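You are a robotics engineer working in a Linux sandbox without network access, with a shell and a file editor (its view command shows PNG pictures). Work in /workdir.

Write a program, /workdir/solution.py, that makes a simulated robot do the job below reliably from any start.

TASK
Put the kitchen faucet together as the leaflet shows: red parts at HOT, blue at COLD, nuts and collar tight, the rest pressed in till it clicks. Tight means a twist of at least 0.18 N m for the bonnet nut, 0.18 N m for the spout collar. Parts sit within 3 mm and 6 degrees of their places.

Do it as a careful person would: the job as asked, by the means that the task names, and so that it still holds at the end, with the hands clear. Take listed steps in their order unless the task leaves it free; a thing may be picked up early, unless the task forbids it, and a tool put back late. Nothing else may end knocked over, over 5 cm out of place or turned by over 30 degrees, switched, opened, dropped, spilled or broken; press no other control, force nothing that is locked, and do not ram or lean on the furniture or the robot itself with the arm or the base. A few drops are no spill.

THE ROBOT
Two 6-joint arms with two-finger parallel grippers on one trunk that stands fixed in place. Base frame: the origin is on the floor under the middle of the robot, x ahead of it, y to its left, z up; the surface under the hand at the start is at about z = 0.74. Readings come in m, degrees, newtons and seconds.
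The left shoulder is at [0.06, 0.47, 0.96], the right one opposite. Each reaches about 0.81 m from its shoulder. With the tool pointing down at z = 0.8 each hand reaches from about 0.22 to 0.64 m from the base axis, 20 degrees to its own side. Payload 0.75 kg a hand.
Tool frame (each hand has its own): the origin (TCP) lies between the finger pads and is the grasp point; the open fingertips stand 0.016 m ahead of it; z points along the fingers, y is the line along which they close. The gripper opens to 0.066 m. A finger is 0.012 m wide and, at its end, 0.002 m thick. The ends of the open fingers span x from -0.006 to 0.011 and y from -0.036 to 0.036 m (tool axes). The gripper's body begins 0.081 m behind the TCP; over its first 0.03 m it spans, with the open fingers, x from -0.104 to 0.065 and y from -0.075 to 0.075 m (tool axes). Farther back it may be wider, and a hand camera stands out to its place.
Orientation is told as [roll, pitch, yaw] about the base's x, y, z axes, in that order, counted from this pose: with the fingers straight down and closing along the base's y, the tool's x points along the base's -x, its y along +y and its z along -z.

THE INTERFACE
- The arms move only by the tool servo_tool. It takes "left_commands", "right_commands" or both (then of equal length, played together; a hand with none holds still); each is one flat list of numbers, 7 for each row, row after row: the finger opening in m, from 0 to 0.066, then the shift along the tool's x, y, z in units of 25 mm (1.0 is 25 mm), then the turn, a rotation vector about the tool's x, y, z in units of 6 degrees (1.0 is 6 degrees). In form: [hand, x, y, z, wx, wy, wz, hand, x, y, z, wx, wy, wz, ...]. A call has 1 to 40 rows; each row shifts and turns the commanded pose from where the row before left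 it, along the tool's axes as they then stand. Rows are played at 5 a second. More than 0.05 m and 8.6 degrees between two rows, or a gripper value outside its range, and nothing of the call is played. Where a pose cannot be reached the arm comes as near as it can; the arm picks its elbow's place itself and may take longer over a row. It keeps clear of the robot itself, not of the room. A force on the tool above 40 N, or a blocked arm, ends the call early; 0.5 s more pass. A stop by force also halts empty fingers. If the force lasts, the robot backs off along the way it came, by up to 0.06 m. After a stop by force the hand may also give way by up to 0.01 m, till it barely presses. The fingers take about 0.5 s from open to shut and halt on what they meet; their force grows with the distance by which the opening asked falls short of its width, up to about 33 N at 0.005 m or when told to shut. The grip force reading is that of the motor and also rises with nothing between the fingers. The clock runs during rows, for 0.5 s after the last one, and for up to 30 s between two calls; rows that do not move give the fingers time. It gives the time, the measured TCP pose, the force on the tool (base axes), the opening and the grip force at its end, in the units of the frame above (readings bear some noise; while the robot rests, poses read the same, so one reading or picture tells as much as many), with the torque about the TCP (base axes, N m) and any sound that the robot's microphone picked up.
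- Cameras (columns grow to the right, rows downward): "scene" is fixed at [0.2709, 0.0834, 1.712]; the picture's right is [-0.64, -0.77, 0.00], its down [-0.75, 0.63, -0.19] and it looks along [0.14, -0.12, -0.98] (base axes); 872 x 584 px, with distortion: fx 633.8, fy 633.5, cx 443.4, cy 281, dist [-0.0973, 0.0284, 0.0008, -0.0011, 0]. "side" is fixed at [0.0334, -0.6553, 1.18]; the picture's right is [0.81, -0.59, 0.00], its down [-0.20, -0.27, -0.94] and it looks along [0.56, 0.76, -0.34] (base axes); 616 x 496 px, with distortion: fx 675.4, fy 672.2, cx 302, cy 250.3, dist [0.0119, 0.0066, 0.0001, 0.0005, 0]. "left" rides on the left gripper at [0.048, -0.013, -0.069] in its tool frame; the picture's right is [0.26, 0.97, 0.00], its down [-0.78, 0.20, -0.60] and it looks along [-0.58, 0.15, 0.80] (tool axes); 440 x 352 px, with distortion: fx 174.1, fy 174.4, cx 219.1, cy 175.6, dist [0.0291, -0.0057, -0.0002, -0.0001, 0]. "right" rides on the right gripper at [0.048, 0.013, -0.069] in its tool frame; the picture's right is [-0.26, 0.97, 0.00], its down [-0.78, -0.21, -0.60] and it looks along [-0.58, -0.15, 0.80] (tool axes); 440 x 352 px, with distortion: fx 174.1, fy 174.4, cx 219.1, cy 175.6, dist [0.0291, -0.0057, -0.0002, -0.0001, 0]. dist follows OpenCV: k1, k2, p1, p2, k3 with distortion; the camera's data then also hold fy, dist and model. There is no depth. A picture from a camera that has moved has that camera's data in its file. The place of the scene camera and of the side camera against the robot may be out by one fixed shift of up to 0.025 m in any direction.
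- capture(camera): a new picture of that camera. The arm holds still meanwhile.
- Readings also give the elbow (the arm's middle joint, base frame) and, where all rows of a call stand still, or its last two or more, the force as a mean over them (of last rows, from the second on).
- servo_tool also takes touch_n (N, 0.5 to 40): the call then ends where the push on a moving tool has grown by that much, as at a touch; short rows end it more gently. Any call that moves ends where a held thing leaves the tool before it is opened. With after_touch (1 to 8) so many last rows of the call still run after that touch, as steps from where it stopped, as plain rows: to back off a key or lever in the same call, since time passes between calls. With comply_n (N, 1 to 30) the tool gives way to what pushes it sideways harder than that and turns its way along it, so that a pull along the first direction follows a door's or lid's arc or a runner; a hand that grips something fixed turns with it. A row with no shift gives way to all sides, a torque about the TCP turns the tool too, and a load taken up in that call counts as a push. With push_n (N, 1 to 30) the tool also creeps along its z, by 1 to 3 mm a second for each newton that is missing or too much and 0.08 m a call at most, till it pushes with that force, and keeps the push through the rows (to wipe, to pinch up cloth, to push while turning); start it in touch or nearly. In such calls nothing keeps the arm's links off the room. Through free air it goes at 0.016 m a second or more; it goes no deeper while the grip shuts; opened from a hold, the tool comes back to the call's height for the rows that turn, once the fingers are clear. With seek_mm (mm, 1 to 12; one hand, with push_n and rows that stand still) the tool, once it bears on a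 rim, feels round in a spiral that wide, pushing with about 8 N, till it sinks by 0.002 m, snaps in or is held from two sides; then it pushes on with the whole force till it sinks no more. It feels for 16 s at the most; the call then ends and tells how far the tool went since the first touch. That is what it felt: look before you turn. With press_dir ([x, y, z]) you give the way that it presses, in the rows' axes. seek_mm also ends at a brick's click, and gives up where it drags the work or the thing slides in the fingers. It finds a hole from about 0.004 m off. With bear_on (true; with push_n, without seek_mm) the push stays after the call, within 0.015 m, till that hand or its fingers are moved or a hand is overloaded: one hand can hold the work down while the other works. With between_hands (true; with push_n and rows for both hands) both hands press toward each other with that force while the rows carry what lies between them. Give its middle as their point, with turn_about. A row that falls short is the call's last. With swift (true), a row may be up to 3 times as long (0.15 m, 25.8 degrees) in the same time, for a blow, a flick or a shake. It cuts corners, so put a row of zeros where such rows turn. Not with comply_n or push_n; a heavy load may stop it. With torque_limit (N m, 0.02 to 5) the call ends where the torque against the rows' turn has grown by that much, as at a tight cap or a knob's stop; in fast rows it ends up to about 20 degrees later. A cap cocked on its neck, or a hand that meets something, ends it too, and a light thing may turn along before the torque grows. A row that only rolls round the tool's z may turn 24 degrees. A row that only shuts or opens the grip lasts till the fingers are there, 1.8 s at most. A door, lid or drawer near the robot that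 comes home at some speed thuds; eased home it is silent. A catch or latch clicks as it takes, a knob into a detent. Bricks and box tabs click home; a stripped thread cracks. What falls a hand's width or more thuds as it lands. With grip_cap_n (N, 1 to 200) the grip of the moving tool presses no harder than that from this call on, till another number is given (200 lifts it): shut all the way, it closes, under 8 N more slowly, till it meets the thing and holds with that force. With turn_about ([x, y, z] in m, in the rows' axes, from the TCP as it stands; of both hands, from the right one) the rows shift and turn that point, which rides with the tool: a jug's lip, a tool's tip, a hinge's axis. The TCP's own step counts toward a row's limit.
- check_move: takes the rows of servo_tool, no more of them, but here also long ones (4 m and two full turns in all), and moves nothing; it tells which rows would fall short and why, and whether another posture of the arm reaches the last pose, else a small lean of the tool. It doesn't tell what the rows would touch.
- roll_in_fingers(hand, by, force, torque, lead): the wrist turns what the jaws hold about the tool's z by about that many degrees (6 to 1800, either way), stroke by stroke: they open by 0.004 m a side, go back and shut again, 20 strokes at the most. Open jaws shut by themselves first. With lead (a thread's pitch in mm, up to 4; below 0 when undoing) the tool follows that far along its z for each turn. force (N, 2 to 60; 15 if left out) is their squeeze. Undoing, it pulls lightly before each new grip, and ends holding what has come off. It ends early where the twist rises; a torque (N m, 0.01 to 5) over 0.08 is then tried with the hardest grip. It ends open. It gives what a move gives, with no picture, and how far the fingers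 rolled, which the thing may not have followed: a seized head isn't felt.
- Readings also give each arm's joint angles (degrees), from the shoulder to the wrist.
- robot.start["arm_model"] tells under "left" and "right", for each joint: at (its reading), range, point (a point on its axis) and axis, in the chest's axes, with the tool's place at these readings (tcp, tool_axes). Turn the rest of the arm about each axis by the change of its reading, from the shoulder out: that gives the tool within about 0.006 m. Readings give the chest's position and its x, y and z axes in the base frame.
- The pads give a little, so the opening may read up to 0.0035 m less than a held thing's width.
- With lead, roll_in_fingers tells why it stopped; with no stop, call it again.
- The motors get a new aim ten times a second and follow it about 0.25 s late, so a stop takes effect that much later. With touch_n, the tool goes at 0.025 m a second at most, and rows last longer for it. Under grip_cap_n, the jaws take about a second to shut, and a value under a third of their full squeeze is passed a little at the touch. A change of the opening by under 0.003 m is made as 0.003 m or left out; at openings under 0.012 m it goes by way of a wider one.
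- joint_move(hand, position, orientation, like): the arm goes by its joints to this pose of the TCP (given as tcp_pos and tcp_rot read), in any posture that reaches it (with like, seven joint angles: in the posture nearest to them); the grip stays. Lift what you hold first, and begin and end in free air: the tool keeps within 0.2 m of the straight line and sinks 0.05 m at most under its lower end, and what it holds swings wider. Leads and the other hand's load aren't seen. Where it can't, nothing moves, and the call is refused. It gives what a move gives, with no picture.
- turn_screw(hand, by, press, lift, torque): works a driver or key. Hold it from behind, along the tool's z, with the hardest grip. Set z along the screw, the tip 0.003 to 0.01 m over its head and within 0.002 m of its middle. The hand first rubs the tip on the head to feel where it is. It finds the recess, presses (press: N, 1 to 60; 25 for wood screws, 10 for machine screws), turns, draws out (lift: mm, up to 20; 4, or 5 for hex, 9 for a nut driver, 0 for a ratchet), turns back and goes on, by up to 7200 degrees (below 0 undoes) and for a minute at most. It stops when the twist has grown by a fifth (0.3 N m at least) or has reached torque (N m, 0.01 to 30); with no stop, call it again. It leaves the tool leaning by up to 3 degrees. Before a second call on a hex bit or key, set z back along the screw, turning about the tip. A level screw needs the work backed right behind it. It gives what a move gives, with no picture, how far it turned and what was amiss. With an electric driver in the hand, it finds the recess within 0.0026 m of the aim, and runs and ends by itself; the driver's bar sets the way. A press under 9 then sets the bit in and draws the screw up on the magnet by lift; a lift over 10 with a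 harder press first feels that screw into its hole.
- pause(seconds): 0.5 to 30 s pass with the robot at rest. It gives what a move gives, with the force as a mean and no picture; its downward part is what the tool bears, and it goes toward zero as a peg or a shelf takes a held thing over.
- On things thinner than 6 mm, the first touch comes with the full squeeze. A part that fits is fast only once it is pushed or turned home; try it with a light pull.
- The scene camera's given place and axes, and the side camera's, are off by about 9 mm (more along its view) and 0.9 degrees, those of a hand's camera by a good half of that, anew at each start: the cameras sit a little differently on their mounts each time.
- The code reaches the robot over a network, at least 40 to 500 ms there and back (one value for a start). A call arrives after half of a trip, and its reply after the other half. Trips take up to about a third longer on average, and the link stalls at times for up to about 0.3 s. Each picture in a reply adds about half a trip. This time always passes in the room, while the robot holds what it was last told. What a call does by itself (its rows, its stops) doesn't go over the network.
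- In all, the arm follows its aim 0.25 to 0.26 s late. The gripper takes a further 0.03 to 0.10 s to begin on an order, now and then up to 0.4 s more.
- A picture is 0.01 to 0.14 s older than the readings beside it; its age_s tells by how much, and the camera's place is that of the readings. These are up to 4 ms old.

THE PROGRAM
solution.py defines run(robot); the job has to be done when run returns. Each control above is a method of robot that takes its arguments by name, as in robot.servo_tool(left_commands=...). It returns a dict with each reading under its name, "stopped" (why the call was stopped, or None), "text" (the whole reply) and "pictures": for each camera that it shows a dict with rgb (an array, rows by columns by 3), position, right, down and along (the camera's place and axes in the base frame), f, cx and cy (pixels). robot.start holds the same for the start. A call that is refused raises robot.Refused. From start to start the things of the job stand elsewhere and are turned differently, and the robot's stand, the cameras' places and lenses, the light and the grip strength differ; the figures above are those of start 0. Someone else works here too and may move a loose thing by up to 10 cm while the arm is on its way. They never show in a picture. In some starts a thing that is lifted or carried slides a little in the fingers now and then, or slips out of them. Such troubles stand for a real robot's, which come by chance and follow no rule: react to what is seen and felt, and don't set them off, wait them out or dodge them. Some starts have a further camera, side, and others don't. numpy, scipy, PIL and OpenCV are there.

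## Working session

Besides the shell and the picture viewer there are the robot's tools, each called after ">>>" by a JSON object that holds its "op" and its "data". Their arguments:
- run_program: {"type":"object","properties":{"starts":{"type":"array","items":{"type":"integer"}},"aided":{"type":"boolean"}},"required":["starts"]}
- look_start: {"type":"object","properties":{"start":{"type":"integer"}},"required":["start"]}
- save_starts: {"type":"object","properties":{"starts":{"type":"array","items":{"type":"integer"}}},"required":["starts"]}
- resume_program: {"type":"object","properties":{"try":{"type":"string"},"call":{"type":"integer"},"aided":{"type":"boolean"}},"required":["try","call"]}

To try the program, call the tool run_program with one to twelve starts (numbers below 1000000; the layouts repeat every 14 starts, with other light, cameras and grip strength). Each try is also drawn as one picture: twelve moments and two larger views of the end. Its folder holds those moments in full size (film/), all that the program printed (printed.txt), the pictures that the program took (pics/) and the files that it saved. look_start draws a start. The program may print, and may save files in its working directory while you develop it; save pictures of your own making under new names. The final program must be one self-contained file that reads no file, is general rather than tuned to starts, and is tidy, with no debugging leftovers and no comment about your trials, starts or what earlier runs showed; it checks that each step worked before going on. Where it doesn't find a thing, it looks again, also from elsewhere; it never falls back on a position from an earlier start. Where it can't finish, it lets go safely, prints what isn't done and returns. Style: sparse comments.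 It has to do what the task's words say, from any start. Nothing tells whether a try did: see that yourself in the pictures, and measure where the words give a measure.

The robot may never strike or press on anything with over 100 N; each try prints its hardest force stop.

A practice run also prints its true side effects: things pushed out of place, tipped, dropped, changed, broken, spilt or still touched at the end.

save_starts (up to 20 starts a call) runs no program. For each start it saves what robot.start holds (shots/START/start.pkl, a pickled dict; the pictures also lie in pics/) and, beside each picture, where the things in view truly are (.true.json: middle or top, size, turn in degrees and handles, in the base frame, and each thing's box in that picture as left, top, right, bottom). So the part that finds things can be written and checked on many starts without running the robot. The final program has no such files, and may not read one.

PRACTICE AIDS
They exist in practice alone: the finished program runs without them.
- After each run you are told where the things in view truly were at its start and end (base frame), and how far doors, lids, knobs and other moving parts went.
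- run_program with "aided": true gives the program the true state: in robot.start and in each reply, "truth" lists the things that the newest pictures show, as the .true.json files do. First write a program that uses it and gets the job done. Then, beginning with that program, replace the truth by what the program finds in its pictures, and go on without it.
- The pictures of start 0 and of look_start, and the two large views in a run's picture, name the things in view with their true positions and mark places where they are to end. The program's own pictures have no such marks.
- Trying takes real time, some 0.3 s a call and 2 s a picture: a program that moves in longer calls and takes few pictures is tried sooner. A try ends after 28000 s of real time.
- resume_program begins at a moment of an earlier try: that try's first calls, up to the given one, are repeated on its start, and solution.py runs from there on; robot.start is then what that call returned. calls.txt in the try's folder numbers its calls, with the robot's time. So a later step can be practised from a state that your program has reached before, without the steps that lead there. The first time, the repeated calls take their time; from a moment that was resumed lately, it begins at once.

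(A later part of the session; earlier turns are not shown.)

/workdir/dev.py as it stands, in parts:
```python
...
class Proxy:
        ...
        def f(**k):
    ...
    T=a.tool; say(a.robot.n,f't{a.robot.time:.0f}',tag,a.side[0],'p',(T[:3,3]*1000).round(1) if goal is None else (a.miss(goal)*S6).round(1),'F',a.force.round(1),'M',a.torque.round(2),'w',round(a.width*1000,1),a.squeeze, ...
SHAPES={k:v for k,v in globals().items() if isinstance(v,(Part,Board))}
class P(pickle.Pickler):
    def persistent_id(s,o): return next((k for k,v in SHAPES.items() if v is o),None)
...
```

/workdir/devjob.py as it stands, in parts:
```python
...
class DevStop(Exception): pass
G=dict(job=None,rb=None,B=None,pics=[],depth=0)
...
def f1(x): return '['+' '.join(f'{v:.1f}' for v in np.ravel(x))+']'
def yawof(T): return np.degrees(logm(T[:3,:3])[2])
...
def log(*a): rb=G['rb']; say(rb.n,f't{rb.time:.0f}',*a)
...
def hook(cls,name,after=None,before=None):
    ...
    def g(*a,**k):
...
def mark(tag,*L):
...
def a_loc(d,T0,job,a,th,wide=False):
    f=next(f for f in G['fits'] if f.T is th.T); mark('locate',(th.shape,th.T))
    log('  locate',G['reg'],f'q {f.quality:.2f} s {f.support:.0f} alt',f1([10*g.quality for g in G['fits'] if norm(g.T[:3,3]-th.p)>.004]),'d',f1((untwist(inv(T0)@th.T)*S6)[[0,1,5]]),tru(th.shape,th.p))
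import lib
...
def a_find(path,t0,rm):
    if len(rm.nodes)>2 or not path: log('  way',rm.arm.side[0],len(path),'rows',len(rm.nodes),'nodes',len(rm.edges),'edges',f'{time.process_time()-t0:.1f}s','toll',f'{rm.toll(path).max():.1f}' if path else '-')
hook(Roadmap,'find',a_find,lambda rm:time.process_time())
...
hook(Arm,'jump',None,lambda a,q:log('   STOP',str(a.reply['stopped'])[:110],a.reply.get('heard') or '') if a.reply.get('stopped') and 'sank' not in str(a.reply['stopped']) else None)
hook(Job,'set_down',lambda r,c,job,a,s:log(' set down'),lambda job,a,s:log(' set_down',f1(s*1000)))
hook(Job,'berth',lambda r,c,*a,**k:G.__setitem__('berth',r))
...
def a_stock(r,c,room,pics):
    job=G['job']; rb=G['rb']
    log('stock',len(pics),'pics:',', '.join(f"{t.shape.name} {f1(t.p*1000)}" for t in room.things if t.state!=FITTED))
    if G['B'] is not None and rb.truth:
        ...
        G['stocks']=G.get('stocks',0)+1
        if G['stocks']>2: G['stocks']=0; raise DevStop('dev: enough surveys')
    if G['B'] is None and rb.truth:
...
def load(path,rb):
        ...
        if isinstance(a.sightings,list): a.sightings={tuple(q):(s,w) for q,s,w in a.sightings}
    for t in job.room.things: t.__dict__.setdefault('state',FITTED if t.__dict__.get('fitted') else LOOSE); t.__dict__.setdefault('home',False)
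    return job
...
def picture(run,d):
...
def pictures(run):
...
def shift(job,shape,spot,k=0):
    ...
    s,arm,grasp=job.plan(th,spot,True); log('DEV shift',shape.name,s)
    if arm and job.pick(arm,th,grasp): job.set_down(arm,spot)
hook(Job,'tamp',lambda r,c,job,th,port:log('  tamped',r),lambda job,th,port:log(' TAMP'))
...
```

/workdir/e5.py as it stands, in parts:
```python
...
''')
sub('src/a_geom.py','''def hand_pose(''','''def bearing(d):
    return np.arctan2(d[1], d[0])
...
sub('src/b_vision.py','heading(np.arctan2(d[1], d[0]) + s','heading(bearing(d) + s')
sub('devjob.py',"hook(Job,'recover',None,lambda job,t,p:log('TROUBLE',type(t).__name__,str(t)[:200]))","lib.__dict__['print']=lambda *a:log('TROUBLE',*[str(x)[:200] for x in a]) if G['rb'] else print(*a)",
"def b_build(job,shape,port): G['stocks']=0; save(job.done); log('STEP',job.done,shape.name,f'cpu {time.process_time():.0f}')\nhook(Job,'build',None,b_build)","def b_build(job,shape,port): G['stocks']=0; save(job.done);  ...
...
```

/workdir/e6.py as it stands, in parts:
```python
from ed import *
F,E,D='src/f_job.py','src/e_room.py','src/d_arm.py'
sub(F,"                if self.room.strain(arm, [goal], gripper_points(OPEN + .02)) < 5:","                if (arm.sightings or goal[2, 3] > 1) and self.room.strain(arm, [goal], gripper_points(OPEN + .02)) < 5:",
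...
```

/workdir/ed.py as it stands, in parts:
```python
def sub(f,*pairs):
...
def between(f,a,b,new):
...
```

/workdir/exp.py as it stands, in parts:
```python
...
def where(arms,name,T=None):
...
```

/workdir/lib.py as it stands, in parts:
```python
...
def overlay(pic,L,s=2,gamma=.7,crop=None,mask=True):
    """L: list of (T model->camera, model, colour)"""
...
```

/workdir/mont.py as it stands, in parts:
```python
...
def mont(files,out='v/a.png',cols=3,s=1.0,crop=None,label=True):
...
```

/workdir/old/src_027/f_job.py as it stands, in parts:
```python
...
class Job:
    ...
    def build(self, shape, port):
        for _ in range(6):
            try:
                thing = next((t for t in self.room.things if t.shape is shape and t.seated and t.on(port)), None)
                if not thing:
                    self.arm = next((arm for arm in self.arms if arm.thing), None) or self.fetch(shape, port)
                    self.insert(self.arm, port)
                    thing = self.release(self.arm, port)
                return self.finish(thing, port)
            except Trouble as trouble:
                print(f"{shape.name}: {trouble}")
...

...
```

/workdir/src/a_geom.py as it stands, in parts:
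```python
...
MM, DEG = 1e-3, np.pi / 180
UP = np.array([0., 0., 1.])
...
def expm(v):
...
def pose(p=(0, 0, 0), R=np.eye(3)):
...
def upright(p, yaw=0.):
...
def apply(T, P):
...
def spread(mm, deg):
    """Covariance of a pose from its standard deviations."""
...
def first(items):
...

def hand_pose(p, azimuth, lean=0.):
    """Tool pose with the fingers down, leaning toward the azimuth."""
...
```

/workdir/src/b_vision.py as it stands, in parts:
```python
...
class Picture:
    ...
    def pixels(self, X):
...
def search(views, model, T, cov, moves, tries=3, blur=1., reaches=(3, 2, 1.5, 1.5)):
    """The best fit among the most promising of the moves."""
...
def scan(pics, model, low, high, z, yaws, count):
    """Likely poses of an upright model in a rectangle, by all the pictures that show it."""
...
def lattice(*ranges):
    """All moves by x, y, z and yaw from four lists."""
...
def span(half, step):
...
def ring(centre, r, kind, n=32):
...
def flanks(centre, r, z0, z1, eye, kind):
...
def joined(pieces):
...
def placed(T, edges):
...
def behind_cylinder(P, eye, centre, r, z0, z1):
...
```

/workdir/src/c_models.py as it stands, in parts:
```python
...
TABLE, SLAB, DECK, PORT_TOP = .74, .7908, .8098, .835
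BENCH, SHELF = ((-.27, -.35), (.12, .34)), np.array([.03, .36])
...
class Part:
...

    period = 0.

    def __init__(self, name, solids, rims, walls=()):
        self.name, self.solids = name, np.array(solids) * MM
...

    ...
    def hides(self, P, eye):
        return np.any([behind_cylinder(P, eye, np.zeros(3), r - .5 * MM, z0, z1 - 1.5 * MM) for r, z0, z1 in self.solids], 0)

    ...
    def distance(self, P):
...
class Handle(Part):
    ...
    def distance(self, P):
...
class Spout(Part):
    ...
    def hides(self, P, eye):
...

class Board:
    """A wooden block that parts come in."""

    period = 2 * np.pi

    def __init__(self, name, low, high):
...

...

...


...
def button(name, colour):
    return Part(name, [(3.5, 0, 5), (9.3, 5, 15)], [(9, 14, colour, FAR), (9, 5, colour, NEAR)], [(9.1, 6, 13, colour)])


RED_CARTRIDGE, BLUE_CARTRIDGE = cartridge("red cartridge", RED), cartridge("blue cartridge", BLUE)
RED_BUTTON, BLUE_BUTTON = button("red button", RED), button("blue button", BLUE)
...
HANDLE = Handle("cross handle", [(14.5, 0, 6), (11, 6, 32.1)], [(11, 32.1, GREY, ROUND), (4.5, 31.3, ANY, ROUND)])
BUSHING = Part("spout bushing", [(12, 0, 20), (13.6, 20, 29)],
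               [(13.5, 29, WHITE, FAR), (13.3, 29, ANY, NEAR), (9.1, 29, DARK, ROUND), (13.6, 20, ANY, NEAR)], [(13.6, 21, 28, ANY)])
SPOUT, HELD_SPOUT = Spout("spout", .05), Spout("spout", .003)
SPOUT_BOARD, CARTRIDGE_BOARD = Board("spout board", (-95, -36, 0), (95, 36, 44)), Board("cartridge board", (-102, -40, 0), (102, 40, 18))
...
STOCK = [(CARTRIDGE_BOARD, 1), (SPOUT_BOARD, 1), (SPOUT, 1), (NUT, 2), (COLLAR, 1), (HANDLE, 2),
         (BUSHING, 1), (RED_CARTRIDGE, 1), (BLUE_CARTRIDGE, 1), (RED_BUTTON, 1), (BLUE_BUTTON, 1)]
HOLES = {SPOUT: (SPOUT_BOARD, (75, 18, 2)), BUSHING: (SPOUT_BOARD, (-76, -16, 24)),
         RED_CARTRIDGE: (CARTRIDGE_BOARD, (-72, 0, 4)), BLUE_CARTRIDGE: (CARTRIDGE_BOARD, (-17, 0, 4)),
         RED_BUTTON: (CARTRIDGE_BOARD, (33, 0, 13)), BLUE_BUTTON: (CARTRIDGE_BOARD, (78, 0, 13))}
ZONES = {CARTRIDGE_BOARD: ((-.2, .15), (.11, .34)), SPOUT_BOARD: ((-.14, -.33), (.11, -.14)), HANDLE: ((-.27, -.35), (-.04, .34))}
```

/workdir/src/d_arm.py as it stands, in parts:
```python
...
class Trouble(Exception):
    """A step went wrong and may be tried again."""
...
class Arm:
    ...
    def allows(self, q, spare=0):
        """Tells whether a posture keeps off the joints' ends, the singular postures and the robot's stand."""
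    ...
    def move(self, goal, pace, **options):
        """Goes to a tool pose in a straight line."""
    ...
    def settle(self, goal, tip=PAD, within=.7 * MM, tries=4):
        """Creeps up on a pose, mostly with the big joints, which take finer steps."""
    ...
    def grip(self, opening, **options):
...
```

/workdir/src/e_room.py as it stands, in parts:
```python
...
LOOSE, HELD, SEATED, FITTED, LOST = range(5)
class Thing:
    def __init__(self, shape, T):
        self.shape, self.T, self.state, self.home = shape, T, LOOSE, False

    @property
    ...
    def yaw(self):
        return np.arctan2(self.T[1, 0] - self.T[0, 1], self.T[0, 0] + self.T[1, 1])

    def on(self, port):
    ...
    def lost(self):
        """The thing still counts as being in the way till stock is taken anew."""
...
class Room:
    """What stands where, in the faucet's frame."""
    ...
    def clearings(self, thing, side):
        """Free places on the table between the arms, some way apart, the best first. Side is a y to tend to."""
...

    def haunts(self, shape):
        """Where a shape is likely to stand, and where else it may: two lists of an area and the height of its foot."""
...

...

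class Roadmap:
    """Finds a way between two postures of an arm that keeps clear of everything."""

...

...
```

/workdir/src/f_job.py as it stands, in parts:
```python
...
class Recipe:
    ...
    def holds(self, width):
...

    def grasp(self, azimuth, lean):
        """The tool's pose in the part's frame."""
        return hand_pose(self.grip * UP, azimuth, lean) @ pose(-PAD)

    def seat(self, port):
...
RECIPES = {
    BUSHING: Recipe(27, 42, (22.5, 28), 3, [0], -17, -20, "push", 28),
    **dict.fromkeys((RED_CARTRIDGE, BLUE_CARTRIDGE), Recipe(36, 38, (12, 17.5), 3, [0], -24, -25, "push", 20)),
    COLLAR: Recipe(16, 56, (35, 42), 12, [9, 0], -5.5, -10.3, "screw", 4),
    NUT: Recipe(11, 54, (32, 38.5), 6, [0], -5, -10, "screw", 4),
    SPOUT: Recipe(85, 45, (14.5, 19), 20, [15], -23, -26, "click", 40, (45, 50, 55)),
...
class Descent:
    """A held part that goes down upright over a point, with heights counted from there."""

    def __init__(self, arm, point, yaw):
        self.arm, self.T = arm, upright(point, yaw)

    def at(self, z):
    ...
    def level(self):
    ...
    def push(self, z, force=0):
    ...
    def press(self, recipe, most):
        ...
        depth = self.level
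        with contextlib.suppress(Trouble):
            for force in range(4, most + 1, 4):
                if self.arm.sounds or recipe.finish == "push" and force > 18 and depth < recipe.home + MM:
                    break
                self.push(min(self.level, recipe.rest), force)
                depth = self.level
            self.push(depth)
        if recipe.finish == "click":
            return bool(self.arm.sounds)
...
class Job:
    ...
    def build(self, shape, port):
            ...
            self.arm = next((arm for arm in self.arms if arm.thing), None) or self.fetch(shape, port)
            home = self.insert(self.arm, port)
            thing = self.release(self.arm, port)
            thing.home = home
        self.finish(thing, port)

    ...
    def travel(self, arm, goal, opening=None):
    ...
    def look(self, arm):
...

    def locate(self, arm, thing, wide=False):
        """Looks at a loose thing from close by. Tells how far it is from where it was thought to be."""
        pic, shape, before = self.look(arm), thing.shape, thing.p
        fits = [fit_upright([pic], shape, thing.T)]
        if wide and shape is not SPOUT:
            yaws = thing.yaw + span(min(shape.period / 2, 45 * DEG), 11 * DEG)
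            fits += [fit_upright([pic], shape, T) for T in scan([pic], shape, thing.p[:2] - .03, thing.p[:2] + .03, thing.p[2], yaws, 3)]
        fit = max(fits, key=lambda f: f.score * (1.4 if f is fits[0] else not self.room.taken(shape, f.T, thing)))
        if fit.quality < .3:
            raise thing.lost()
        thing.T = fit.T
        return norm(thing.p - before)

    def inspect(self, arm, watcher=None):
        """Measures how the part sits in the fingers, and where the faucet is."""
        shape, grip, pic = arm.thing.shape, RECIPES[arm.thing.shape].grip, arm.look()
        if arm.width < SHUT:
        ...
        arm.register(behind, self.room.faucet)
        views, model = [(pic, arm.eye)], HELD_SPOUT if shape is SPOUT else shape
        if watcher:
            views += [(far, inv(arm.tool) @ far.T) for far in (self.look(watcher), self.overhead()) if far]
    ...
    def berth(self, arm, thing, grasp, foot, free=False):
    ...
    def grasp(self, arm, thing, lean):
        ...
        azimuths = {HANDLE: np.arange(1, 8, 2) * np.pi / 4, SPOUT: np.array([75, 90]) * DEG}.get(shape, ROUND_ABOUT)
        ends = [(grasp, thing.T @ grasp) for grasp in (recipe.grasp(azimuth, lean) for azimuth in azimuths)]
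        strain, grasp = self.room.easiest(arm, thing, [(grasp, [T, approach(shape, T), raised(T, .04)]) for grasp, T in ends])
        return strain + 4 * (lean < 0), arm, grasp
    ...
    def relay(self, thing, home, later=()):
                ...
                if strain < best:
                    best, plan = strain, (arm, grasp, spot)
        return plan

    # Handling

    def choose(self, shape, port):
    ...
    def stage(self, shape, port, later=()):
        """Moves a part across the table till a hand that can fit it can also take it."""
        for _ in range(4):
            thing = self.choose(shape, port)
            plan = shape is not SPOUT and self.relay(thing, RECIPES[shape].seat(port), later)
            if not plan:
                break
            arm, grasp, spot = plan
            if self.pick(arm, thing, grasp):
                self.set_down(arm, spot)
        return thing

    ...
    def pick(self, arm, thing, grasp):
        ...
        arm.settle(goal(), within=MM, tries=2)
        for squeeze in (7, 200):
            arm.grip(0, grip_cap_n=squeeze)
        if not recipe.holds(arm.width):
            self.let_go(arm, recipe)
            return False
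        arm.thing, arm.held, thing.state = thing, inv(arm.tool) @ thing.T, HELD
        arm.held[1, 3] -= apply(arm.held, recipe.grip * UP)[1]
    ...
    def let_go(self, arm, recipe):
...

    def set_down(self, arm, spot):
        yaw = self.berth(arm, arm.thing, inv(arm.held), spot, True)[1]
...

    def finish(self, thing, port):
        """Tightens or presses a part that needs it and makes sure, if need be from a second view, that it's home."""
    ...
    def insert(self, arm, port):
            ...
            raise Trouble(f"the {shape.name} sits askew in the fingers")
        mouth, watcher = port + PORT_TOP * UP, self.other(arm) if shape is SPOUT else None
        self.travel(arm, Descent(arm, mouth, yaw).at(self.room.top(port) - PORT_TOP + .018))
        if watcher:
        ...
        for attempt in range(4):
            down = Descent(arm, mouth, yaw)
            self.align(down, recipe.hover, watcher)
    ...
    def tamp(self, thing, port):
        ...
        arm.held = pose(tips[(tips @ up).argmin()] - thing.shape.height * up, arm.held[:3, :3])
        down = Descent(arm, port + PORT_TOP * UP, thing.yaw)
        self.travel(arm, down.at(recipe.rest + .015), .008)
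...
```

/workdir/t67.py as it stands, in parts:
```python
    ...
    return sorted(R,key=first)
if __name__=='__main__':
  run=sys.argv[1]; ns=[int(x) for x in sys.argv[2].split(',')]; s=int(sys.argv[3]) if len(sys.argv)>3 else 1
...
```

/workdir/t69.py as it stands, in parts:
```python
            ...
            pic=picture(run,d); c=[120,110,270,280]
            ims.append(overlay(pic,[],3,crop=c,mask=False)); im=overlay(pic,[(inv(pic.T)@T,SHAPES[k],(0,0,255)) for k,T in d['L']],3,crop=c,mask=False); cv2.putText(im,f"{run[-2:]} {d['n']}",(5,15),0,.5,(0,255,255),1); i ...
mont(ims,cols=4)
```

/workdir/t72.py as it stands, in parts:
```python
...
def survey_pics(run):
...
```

View /workdir/v/a.png

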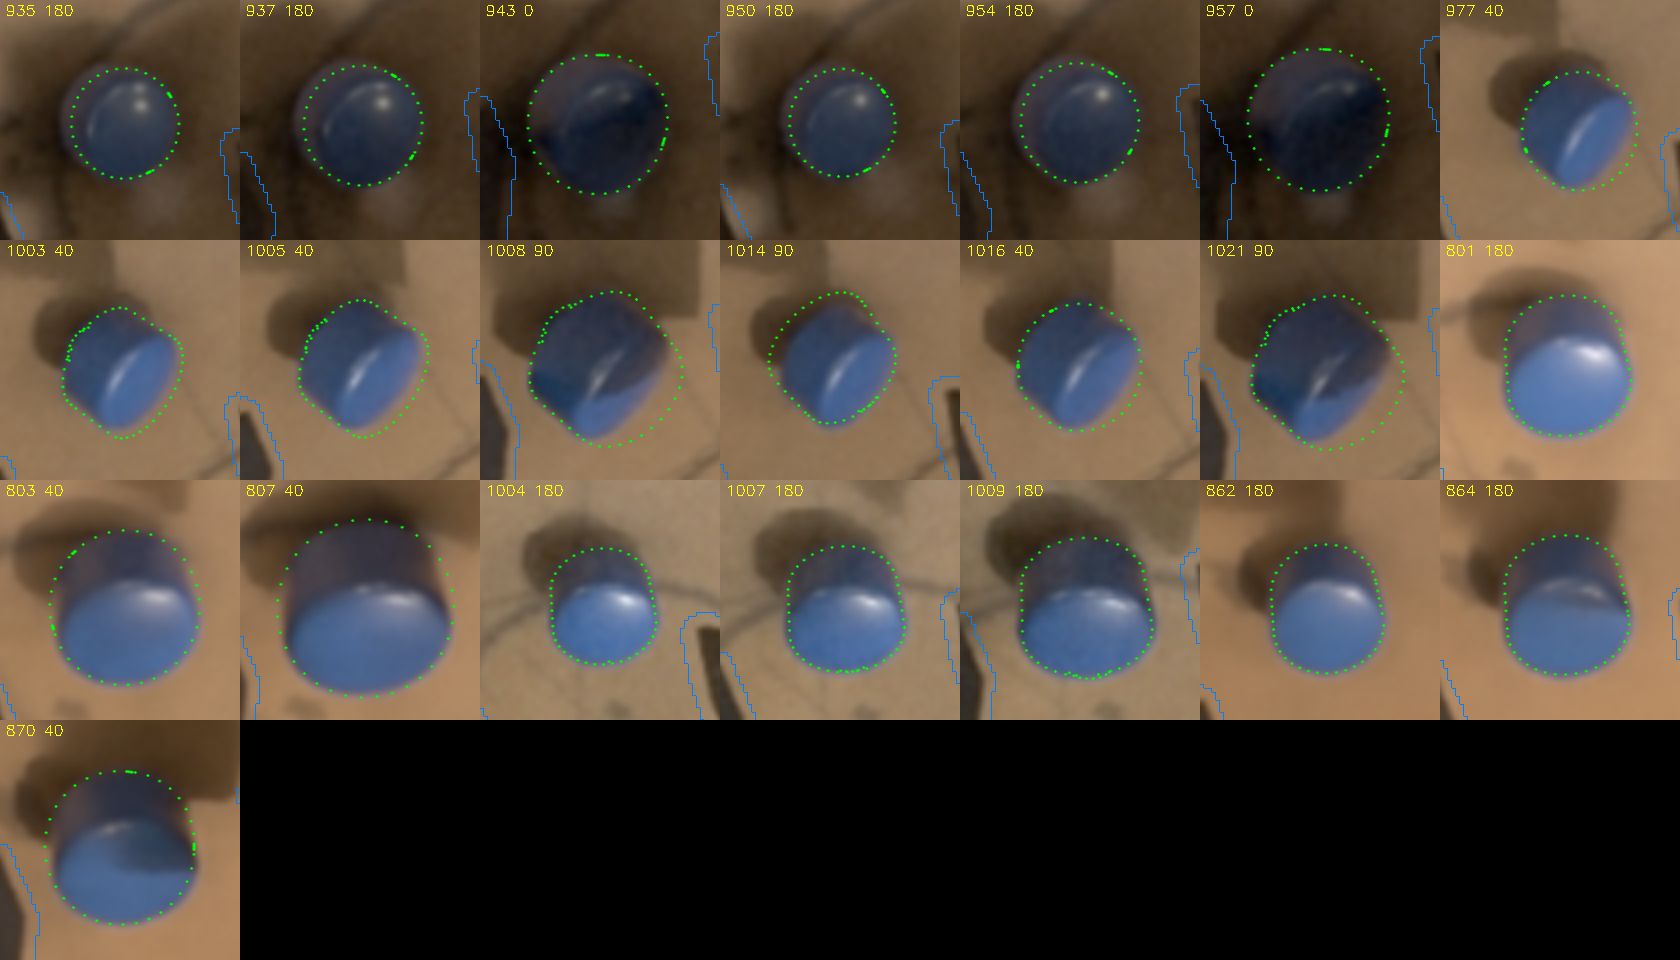

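```bash
cd /workdir; cat > t73.py <<'E'
from t67 import *
class Toppled:
    def __init__(self, shape, tilt, kinds):
        R = expm([0, tilt * DEG, 0]); self.tilt=tilt
        P = shape.points @ R.T
        self.shape, self.kinds, self.period = shape, kinds, 2 * np.pi * (tilt % 180 > 0)
        self.rest = pose([-(P[:, 0].min() + P[:, 0].max()) / 2, 0, -P[:, 2].min()], R)
    def __call__(self, eye):
        eye, pieces = apply(inv(self.rest), eye), []
        for (r, z0, z1), kind in zip(np.array([(3.4,0,5),(9.05,5,13.8)])*MM, self.kinds):
            pieces += flanks(np.zeros(3), r, z0, z1, eye, kind)
            for z, end in ((z0, -UP), (z1, UP)):
                P, tangent, out, _ = ring(z * UP, r, kind, 16 + 2 * int(r / MM))
                wall, face = out @ eye > r, (eye - z * UP) @ end > 0
                pieces.append([e[(wall | face) if INNER else wall!=face] for e in (P, tangent, out + end, np.where(wall & face, ANY, kind))])
        edges = joined(pieces)
        seen = ~np.any([behind_cylinder(edges[0], eye, np.zeros(3), r - .5 * MM, z0 + .3 * MM, z1 - 1.5 * MM) for r, z0, z1 in self.shape.solids], 0)
        return placed(self.rest, [e[seen] for e in edges])
INNER=int(os.environ.get('INNER',1))
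def best(pics,m,p):
    V=[(pic,pic.T) for pic in pics]
    fits=[]
    for a in (np.arange(12)*30*DEG if m.period else [0]):
        fits.append(search(V,m,upright(p,a),spread([2,2,.3],[.3,.3,12 if m.period else .01]),lattice(span(.006,.002),span(.006,.002),[0],[0]),1))
    fits.sort(key=lambda f:-f.score)
    return fits[0]
def show(pics,sh,p,tag,ims):
    k=RED if sh is RED_BUTTON else BLUE
    M=[sh]+[Toppled(sh,t,[k,k]) for t in(0,40,90,180)]; t0=time.process_time(); F=[best(pics,m,p) for m in M]
    i=int(np.argmax([f.quality for f in F[1:]]))+1
    print(tag,len(pics),' '.join(f'{f.quality:.2f}/{f.support:.0f}' for f in F),f'best {M[i].tilt} yaw {yawof(F[i].T):.0f}',f'{time.process_time()-t0:.1f}s')
    for pic in sorted(pics,key=lambda q:norm(q.T[:3,3]-p))[:3 if len(pics)>1 else 1]:
        u=pic.pixels(apply(inv(pic.T),p+.008*UP)).astype(int)
        if u.min()<30 or u[0]>410 or u[1]>320: continue
        im=overlay(pic,[(inv(pic.T)@F[i].T,M[i],(0,255,0))],4,crop=[u[0]-30,u[1]-30,u[0]+30,u[1]+30]); cv2.putText(im,f"{tag} {M[i].tilt}",(5,15),0,.5,(0,255,255),1); ims.append(im)
if __name__=='__main__':
  ims=[]
  run='035_start83'; D=pictures(run)
  for a,b,p in((912,933,(-138.8,.6)),(980,1001,(-167.2,-92.7)),(1028,1049,(-164.4,-92.1))):
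    p=np.r_[np.array(p)*MM,TABLE]; pics=[picture(run,d) for d in D if a<=d['n']<=b]; pics=[q for q in pics if norm(q.T[:3,3]-p)<.45]
    show(pics,BLUE_BUTTON,p,f'survey{b}',ims)
  for a in sys.argv[1:]:
    run,ns=a.split(':'); D=pictures(run)
    for d in D:
        if d['tag']=='locate' and d['L'][0][0].endswith('BUTTON') and d['L'][0][1][2,3]<.745 and d['n']>=int(ns):
            show([picture(run,d)],SHAPES[d['L'][0][0]],d['L'][0][1][:3,3],f"{run[-2:]} {d['n']}",ims)
  mont(ims,cols=8)
E
rm -f v/*.png; INNER=0 python t73.py | cut -c1-120;  python t73.py 035_start83:900 035_start84:0 035_start86:0 035_start75:0
```

```text
survey933 10 0.80/232 0.81/247 0.88/297 0.64/275 0.35/176 best 40 yaw -134 1.8s
survey1001 9 0.79/213 0.80/224 0.87/260 0.52/216 0.51/234 best 40 yaw 117 1.5s
survey1049 9 0.49/117 0.48/122 0.54/149 0.68/248 0.23/92 best 90 yaw 151 1.4s
survey933 10 0.80/232 0.69/290 0.86/377 0.54/314 0.39/272 best 40 yaw -146 1.8s
survey1001 9 0.79/213 0.66/256 0.87/350 0.46/260 0.43/273 best 40 yaw 128 1.8s
survey1049 9 0.49/117 0.46/158 0.53/196 0.66/315 0.26/146 best 90 yaw 150 1.6s
83 935 1 0.71/28 0.73/38 0.64/37 0.39/37 0.44/38 best 0 yaw 0 0.3s
83 937 1 0.62/25 0.64/32 0.65/38 0.36/34 0.40/34 best 40 yaw -133 0.2s
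83 943 1 0.49/19 0.47/25 0.62/35 0.31/29 0.35/30 best 40 yaw -145 0.2s
83 950 1 0.62/25 0.68/36 0.55/32 0.38/36 0.44/39 best 0 yaw -0 0.2s
83 954 1 0.63/25 0.68/35 0.61/36 0.37/35 0.41/35 best 0 yaw -0 0.2s
83 957 1 0.44/17 0.44/22 0.65/37 0.37/27 0.26/23 best 40 yaw -145 0.2s
83 977 1 0.33/13 0.26/15 0.89/62 0.57/39 0.27/26 best 40 yaw 129 0.2s
83 1003 1 0.28/11 0.22/13 0.87/60 0.66/45 0.27/25 best 40 yaw 129 0.2s
83 1005 1 0.36/14 0.29/17 0.81/54 0.70/47 0.28/27 best 40 yaw 134 0.2s
83 1008 1 0.38/15 0.27/15 0.78/53 0.42/27 0.22/20 best 40 yaw 134 0.2s
83 1014 1 0.35/14 0.26/15 0.89/61 0.70/47 0.30/28 best 40 yaw 132 0.2s
83 1016 1 0.29/11 0.28/16 0.83/57 0.69/47 0.28/27 best 40 yaw 129 0.2s
83 1021 1 0.26/10 0.24/14 0.77/52 0.40/26 0.23/22 best 40 yaw 133 0.2s
84 801 1 0.92/37 0.75/43 0.52/28 0.42/25 0.34/32 best 0 yaw 0 0.2s
84 803 1 0.93/37 0.79/46 0.43/23 0.49/28 0.33/31 best 0 yaw -0 0.2s
84 807 1 0.76/30 0.59/34 0.57/28 0.51/29 0.28/26 best 0 yaw 0 0.2s
86 1004 1 0.89/36 0.81/47 0.44/24 0.51/30 0.39/37 best 0 yaw -0 0.2s
86 1007 1 0.85/34 0.80/46 0.46/26 0.56/32 0.38/36 best 0 yaw -0 0.2s
86 1009 1 0.81/33 0.74/43 0.66/34 0.57/32 0.26/24 best 0 yaw -0 0.2s
75 862 1 0.90/36 0.73/43 0.71/35 0.48/30 0.32/30 best 0 yaw -0 0.3s
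75 864 1 0.92/37 0.82/47 0.51/17 0.37/34 0.32/30 best 0 yaw -0 0.2s
75 870 1 0.83/33 0.72/42 0.38/22 0.39/37 0.20/19 best 0 yaw -0 0.2s
```

View /workdir/v/a.png

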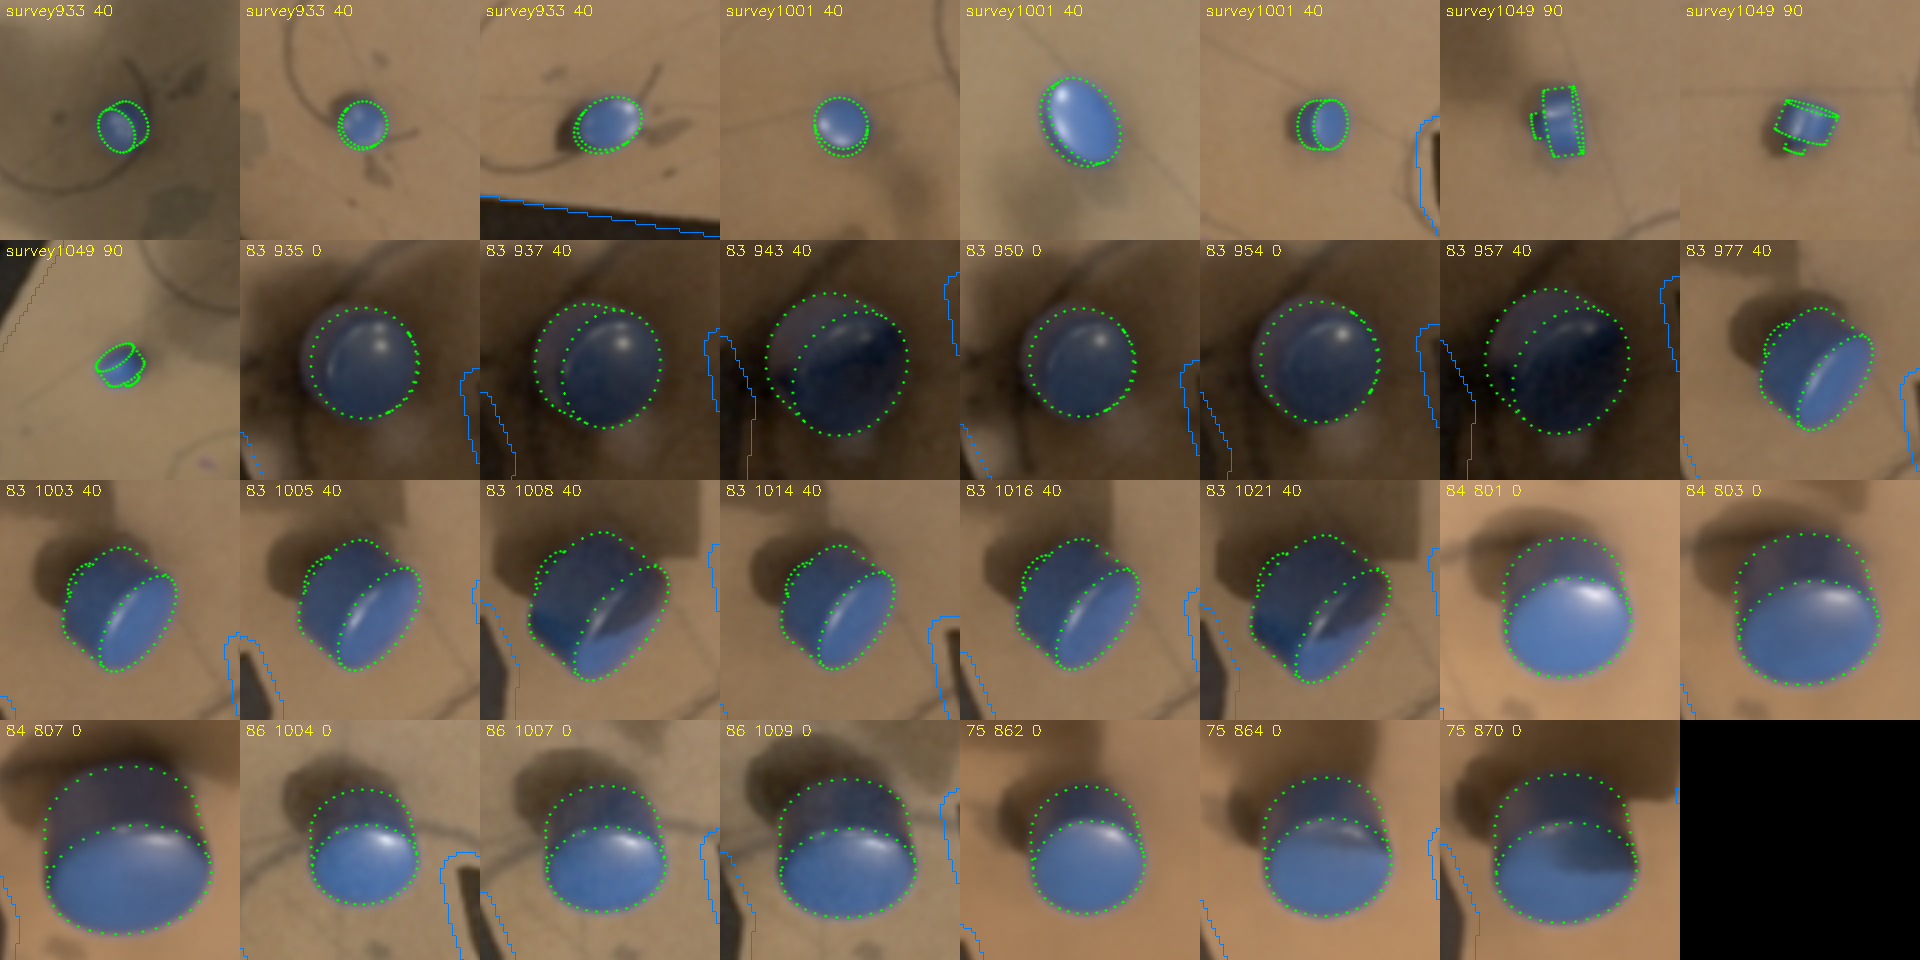

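```bash
cd /workdir; python - <<'E'
from ed import *
sub('src/c_models.py',
'''    period = 0.

    def __init__(self, name, solids, rims, walls=()):''','''    period, tilt, rest = 0., 0., np.eye(4)

    def __init__(self, name, solids, rims, walls=()):''',
'''class Board:
    """A wooden block that parts come in."""

    period = 2 * np.pi
''','''class Stance:
    """A way in which a round part can lie on the table. Rest is its pose over the place where it lies."""

    def __init__(self, shape, kinds, tilt):
        self.shape, self.kinds, self.tilt, self.period = shape, kinds, tilt * DEG, 2 * np.pi * (tilt % 180 > 0)
        R = expm([0, self.tilt, 0])
        x, _, z = R @ shape.points.T
        self.rest = pose([-(x.min() + x.max()) / 2, 0, -z.min()], R)

    def __call__(self, eye):
        eye, pieces = apply(inv(self.rest), eye), []
        for (r, z0, z1), kind in zip(self.shape.solids, self.kinds):
            pieces += flanks(np.zeros(3), r, z0, z1, eye, kind)
            for z, end in ((z0, -UP), (z1, UP)):
                P, tangent, out, _ = ring(z * UP, r, kind, 16 + 2 * int(r / MM))
                wall, face = out @ eye > r, (eye - z * UP) @ end > 0
                pieces.append([e[wall | face] for e in (P, tangent, out + end, np.where(wall & face, ANY, kind))])
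        edges = joined(pieces)
        seen = ~self.shape.hides(edges[0], eye)
        return placed(self.rest, [e[seen] for e in edges])


class Board:
    """A wooden block that parts come in."""

    period, tilt, rest = 2 * np.pi, 0., np.eye(4)
''',
"[(3.5, 0, 5), (9.3, 5, 15)]","[(3.5, 0, 5), (9.1, 5, 14)]",
"behind_cylinder(P, eye, np.zeros(3), r - .5 * MM, z0, z1 - 1.5 * MM)","behind_cylinder(P, eye, np.zeros(3), r - .5 * MM, z0 + .3 * MM, z1 - 1.5 * MM)",
"ZONES = {CARTRIDGE_BOARD: ((-.2, .15), (.11, .34)), SPOUT_BOARD: ((-.14, -.33), (.11, -.14)), HANDLE: ((-.27, -.35), (-.04, .34))}",
'''ZONES = {CARTRIDGE_BOARD: ((-.2, .15), (.11, .34)), SPOUT_BOARD: ((-.14, -.33), (.11, -.14)), HANDLE: ((-.27, -.35), (-.04, .34))}
STANCES = {shape: [Stance(shape, kinds, tilt) for tilt in (0, *tilts)] for shape, kinds, tilts in (
    (BUSHING, (GREY, GREY), (85, 180)), (RED_CARTRIDGE, (ANY, ANY, RED, ANY), (84,)), (BLUE_CARTRIDGE, (ANY, ANY, BLUE, ANY), (84,)),
    (RED_BUTTON, (RED, RED), (41, 90, 180)), (BLUE_BUTTON, (BLUE, BLUE), (41, 90, 180)))}''')
sub('src/e_room.py',
'''    def __init__(self, shape, T):
        self.shape, self.T, self.state, self.home = shape, T, LOOSE, False
''','''    def __init__(self, shape, T, stance=None):
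        self.shape, self.state, self.home = shape, LOOSE, False
        self.lay(T, stance or shape)

    def lay(self, T, stance):
        self.T, self.stance = T @ stance.rest, stance if stance.tilt else self.shape
''',
'''        return np.arctan2(self.T[1, 0] - self.T[0, 1], self.T[0, 0] + self.T[1, 1])
''','''        return yaw_of(self.T)
''')
sub('src/a_geom.py',"def hand_pose(",'''def yaw_of(T):
    return np.arctan2(T[1, 0] - T[0, 1], T[0, 0] + T[1, 1])


def hand_pose(''')
between('src/e_room.py',"    def haunts(self","class Roadmap",'''    def haunts(self, shape, pics, count):
        """Fits of a shape, each with its stance, and the quality that they need: batch by batch, the likeliest places first."""
        board, hole = HOLES.get(shape, (None, (0, 0, 0)))
        hole = np.array(hole) * MM
        yield [(fit_upright(pics, shape, upright([*apply(t.T, hole)[:2], TABLE + hole[2]], t.yaw)), shape)
               for t in self.things if t.shape is board], .33
        if shape in ZONES:
            yield sweep(pics, shape, ZONES[shape], TABLE, count), .38
        fits = sweep(pics, shape, ZONES[SPOUT_BOARD] if shape is SPOUT else BENCH, TABLE + hole[2], count)
        yield fits + [fit for stance in STANCES.get(shape, []) for fit in sweep(pics, stance, BENCH, TABLE, count)], .38

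    def take_stock(self, pics):
        """Finds the things on the table anew in pictures."""
        self.things = [t for t in self.things if t.state == HELD or t.state != LOST and t.p[2] > SLAB]
        for shape, count in STOCK:
            missing = lambda: sum(t.shape is shape for t in self.things) < count
            batches = self.haunts(shape, pics, count + 4)
            while missing() and (batch := next(batches, None)):
                for fit, stance in sorted(batch[0], key=lambda f: -f[0].quality * f[0].support / (f[0].support + 20)):
                    if missing() and fit.quality > batch[1] and not self.taken(shape, fit.T):
                        self.things.append(Thing(shape, fit.T, stance))

    def taken(self, shape, T, skip=None):
        """Tells whether another part stands in that place, or a board lies over it."""
        for other in self.things if isinstance(shape, Part) else []:
            if isinstance(other.shape, Board):
                if T[2, 3] < TABLE + MM and other.shape.distance(apply(inv(other.T), [T[:3, 3] + .005 * UP]))[0] < 0:
                    return True
            elif other is not skip and other.state != HELD and norm((other.p - T[:3, 3])[:2]) < .02:
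                return True
        return False


def fit_upright(pics, stance, T):
    """Fits a thing that rests on something level."""
    views = [(pic, pic.T) for pic in pics if norm(pic.T[:3, 3] - T[:3, 3]) < .45]
    return Fit(views, stance, T, spread([3, 3, .3], [1 if stance is SPOUT else .3] * 2 + [8 if stance.period else .01]))


def sweep(pics, stance, area, z, count):
    """The likeliest fits of a stance in an area, each paired with it. Boards and the spout come in roughly square."""
    step = 6 * DEG if stance.period > np.pi and not stance.tilt else 15 * DEG
    yaws = span(36 * DEG, step) if step < 15 * DEG else np.arange(0, stance.period or step, step)
    return [(fit_upright(pics, stance, T), stance) for T in scan(pics, stance, *area, z, yaws, count)]


''')
sub('src/f_job.py',
'''    def grasp(self, azimuth, lean):
        """The tool's pose in the part's frame."""
        return hand_pose(self.grip * UP, azimuth, lean) @ pose(-PAD)
''','''    def grasp(self, azimuth, lean, rest=np.eye(4)):
        """The tool's pose in the frame of a part that rests so."""
        x, y, z = apply(rest, self.grip * UP)
        return inv(rest) @ hand_pose([x, y, max(z, .009)], azimuth, lean) @ pose(-PAD)
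''',
'''        views, model = [(pic, arm.eye)], HELD_SPOUT if shape is SPOUT else shape
''','''        views, model = [(pic, arm.eye)], HELD_SPOUT if shape is SPOUT else STANCES[shape][0] if arm.thing.stance.tilt else shape
''',
'''        ends = [(grasp, thing.T @ grasp) for grasp in (recipe.grasp(azimuth, lean) for azimuth in azimuths)]
''','''        if thing.stance.tilt and thing.stance.period:
            azimuths = 0, np.pi
        ends = [(grasp, thing.T @ grasp) for grasp in (recipe.grasp(azimuth, lean, thing.stance.rest) for azimuth in azimuths)]
''',
'''    # Handling
''','''    def resting_place(self, arm, thing, grasp):
        """The strain, the place and the stance for putting a thing down, as upright as the grasp allows."""
        best = np.inf, thing.p, thing.shape
        for stance in STANCES.get(thing.shape, [thing.shape]):
            for spot in self.room.clearings(thing, arm.sign * .1)[:4] if 20 * stance.tilt < best[0] else []:
                best = min(best, (20 * stance.tilt + self.berth(arm, thing, stance.rest @ grasp, spot, True)[0], spot, stance), key=first)
        return best

    def righting(self, thing):
        """A plan to lay a toppled thing nearer to upright or, failing that, to turn it to where this is easier."""
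        best = np.inf, None
        for strain, arm, grasp in sorted((self.grasp(arm, thing, lean * DEG) for arm in self.arms for lean in range(-40, 51, 10)), key=first):
            if strain < best[0]:
                there, *where = self.resting_place(arm, thing, grasp)
                best = min(best, (strain + there, (arm, grasp, *where)), key=first)
        return best[1]

    # Handling
''',
'''        for _ in range(4):
            thing = self.choose(shape, port)
            plan = shape is not SPOUT and self.relay(thing, RECIPES[shape].seat(port), later)
            if not plan:
                break
            arm, grasp, spot = plan
            if self.pick(arm, thing, grasp):
                self.set_down(arm, spot)
''','''        for _ in range(6):
            thing = self.choose(shape, port)
            plan = self.righting(thing) if thing.stance.tilt else shape is not SPOUT and self.relay(thing, RECIPES[shape].seat(port), later)
            if not plan:
                break
            arm, grasp, spot, stance = plan
            if self.pick(arm, thing, grasp):
                self.set_down(arm, spot, stance)
''',
"best, plan = strain, (arm, grasp, spot)","best, plan = strain, (arm, grasp, spot, thing.shape)",
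'''        for squeeze in (7, 200):
            arm.grip(0, grip_cap_n=squeeze)
        if not recipe.holds(arm.width):
            self.let_go(arm, recipe)
            return False
''','''        with contextlib.suppress(Trouble):
            arm.grip(0, grip_cap_n=7)
        arm.grip(0, grip_cap_n=200)
        if not recipe.holds(arm.width):
            arm.failures.append(goal())
            self.let_go(arm, recipe)
            raise thing.lost()
''')
between('src/f_job.py',"    def locate(self","    def inspect(",'''    def locate(self, arm, thing, wide=False):
        """Looks at a loose thing from close by. Tells how far it is from where it was thought to be."""
        pic, shape, stance, before = self.look(arm), thing.shape, thing.stance, thing.p
        T = thing.T @ inv(stance.rest)
        fits, area = [fit_upright([pic], stance, T)], T[:2, 3] + [[-.03], [.03]]
        if wide and shape is not SPOUT:
            fits += [fit for fit, _ in sweep([pic], stance, area, T[2, 3], 3)]
        fit = max(fits, key=lambda f: f.score * (1.4 if f is fits[0] else not self.room.taken(shape, f.T, thing)))
        others = [other for other in STANCES.get(shape, []) if other.tilt != stance.tilt and T[2, 3] < TABLE + 2 * MM]
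        rivals = [rival for other in others for rival, _ in sweep([pic], other, area, TABLE, 2) if rival.support > fit.support]
        if fit.quality < max([.3] + [rival.quality - .15 for rival in rivals]):
            raise thing.lost()
        thing.lay(fit.T, stance)
        return norm(thing.p - before)

''')
between('src/f_job.py',"    def set_down(self","    def finish(",'''    def set_down(self, arm, spot, stance):
        thing = arm.thing
        yaw = self.berth(arm, thing, stance.rest @ inv(arm.held), spot, True)[1]
        if yaw is None:
            raise Trouble(f"no room to put the {thing.shape.name} down")
        down = Descent(arm, upright(spot, yaw) @ stance.rest)
        self.travel(arm, down.at(.03))
        self.inspect(arm)
        for z in (.008, .002):
            arm.move(down.at(z), .006)
            arm.settle(down.at(z), down.foot)
        down.push(-.002)
        T = arm.tool @ arm.held @ inv(stance.rest)
        thing.lay(upright([*T[:2, 3], TABLE], yaw_of(T)), stance)
        thing.state = LOOSE
        self.let_go(arm, RECIPES[thing.shape])

    def put_aside(self, arm):
        self.set_down(arm, *self.resting_place(arm, arm.thing, inv(arm.held))[1:])

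    def release(self, arm, port, home=False):
        """Leaves the held part on a port."""
        thing, T = arm.thing, arm.tool @ arm.held
        thing.lay(upright(port + T[2, 3] * UP, yaw_of(T)), thing.shape)
        thing.state, thing.home = SEATED, home
        self.let_go(arm, RECIPES[thing.shape])
        return thing

''')
sub('src/f_job.py','''            home = self.insert(self.arm, port)
            thing = self.release(self.arm, port)
            thing.home = home
''','''            thing = self.release(self.arm, port, self.insert(self.arm, port))
''',
'''    """A held part that goes down upright over a point, with heights counted from there."""

    def __init__(self, arm, point, yaw):
        self.arm, self.T = arm, upright(point, yaw)
''','''    """A held part that goes straight down toward a pose, with heights counted from there."""

    def __init__(self, arm, T):
        self.arm, self.T = arm, T
''',
"        mouth, watcher = port + PORT_TOP * UP,","        mouth, watcher = upright(port + PORT_TOP * UP, yaw),",
"Descent(arm, mouth, yaw).at(","Descent(arm, mouth).at(","down = Descent(arm, mouth, yaw)","down = Descent(arm, mouth)",
"Descent(arm, port + PORT_TOP * UP, thing.yaw)","Descent(arm, upright(port + PORT_TOP * UP, thing.yaw))")
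sub('devjob.py',"t.__dict__.setdefault('home',False)","t.__dict__.setdefault('home',False); t.__dict__.setdefault('stance',t.shape)",
"hook(Job,'set_down',lambda r,c,job,a,s:log(' set down'),lambda job,a,s:log(' set_down',f1(s*1000)))","hook(Job,'set_down',lambda r,c,job,a,s,st:log(' set down'),lambda job,a,s,st:log(' set_down',f1(s*1000),'tilt',round(st.tilt/DEG)))",
"job.set_down(arm,spot)","job.set_down(arm,spot,shape)",
"f=next(f for f in G['fits'] if f.T is th.T); mark('locate',(th.shape,th.T))","f=min(G['fits'],key=lambda f:norm(f.T@th.stance.rest-th.T)); mark('locate',(th.shape,th.T))",
"for g in G['fits'] if norm(g.T[:3,3]-th.p)>.004]","for g in G['fits'] if norm(g.T-f.T)>.004 and g.quality>.25]",
"""f"{t.shape.name} {f1(t.p*1000)}" for t in room.things if t.state!=FITTED""","""f"{t.shape.name} {f1(t.p*1000)}"+(f" TILT {t.stance.tilt/DEG:.0f}" if t.stance.tilt else '') for t in room.things if t.state!=FITTED""",
"if G['stocks']>2:","if G['stocks']>4:")
sub('dev.py',"if isinstance(v,(Part,Board))}","if isinstance(v,(Part,Board))}\nSHAPES.update({f'{k}{s.tilt/DEG:.0f}':s for k,v in list(SHAPES.items()) for s in STANCES.get(v,[])})")
E
python --version; cat > t74.py <<'E'
from t72 import *
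for run in sys.argv[1:]:
    P,ex=survey_pics(run); room=Room(); t=time.process_time(); room.take_stock(P)
    old=ex['room'].things; out=[]
    for th in room.things:
        c=[o for o in old if o.shape is th.shape]
        out.append(f'{min(norm(o.p-th.p) for o in c)*1000:.1f}' if c else th.shape.name)
    print(run[-2:],len(room.things),' '.join(out),f'{time.process_time()-t:.0f}s')
E
(python t74.py 035_start{75,76,77,78,79,80} > /tmp/a.txt & python t74.py 035_start{81,82,83,84,85,86} > /tmp/b.txt; wait); cat /tmp/a.txt /tmp/b.txt
```

```text
Python 3.13.15
75 13 0.2 0.1 0.8 0.1 0.1 0.0 0.1 0.0 0.0 0.1 0.0 0.1 0.1 16s
76 13 0.1 0.1 2.7 0.1 0.0 0.0 0.1 0.1 0.1 0.1 0.1 0.1 0.2 17s
77 13 0.2 0.1 1.0 0.2 0.3 0.3 0.1 0.2 0.2 0.3 0.2 0.1 0.2 15s
78 13 0.2 0.4 2.2 0.3 0.1 0.1 0.1 0.3 0.3 0.0 0.1 0.1 0.1 14s
79 13 0.3 1.2 3.7 0.2 0.5 0.2 153.4 0.2 1.3 red cartridge 0.2 red button 0.3 15s
80 13 0.1 0.1 1.1 0.1 0.1 0.1 0.1 0.1 0.1 0.1 0.1 0.2 0.0 15s
81 13 0.0 0.1 1.3 0.1 0.0 0.1 0.1 0.0 0.1 0.0 0.1 0.0 0.0 17s
82 13 0.1 0.1 0.7 0.3 0.1 0.1 0.1 0.1 0.1 0.1 0.0 0.1 0.2 17s
83 13 0.0 0.0 1.0 0.1 0.0 0.1 0.1 0.1 0.1 5.1 0.0 0.1 0.1 15s
84 13 0.1 0.1 0.6 0.1 0.1 0.2 0.0 0.0 0.1 0.1 0.1 0.1 0.0 14s
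85 13 0.1 0.1 1.0 0.1 0.0 0.1 0.1 0.1 0.1 0.1 0.1 0.0 0.1 15s
86 13 0.1 0.1 1.6 0.1 0.4 0.1 0.1 0.1 0.0 0.0 0.1 0.1 0.3 15s
```

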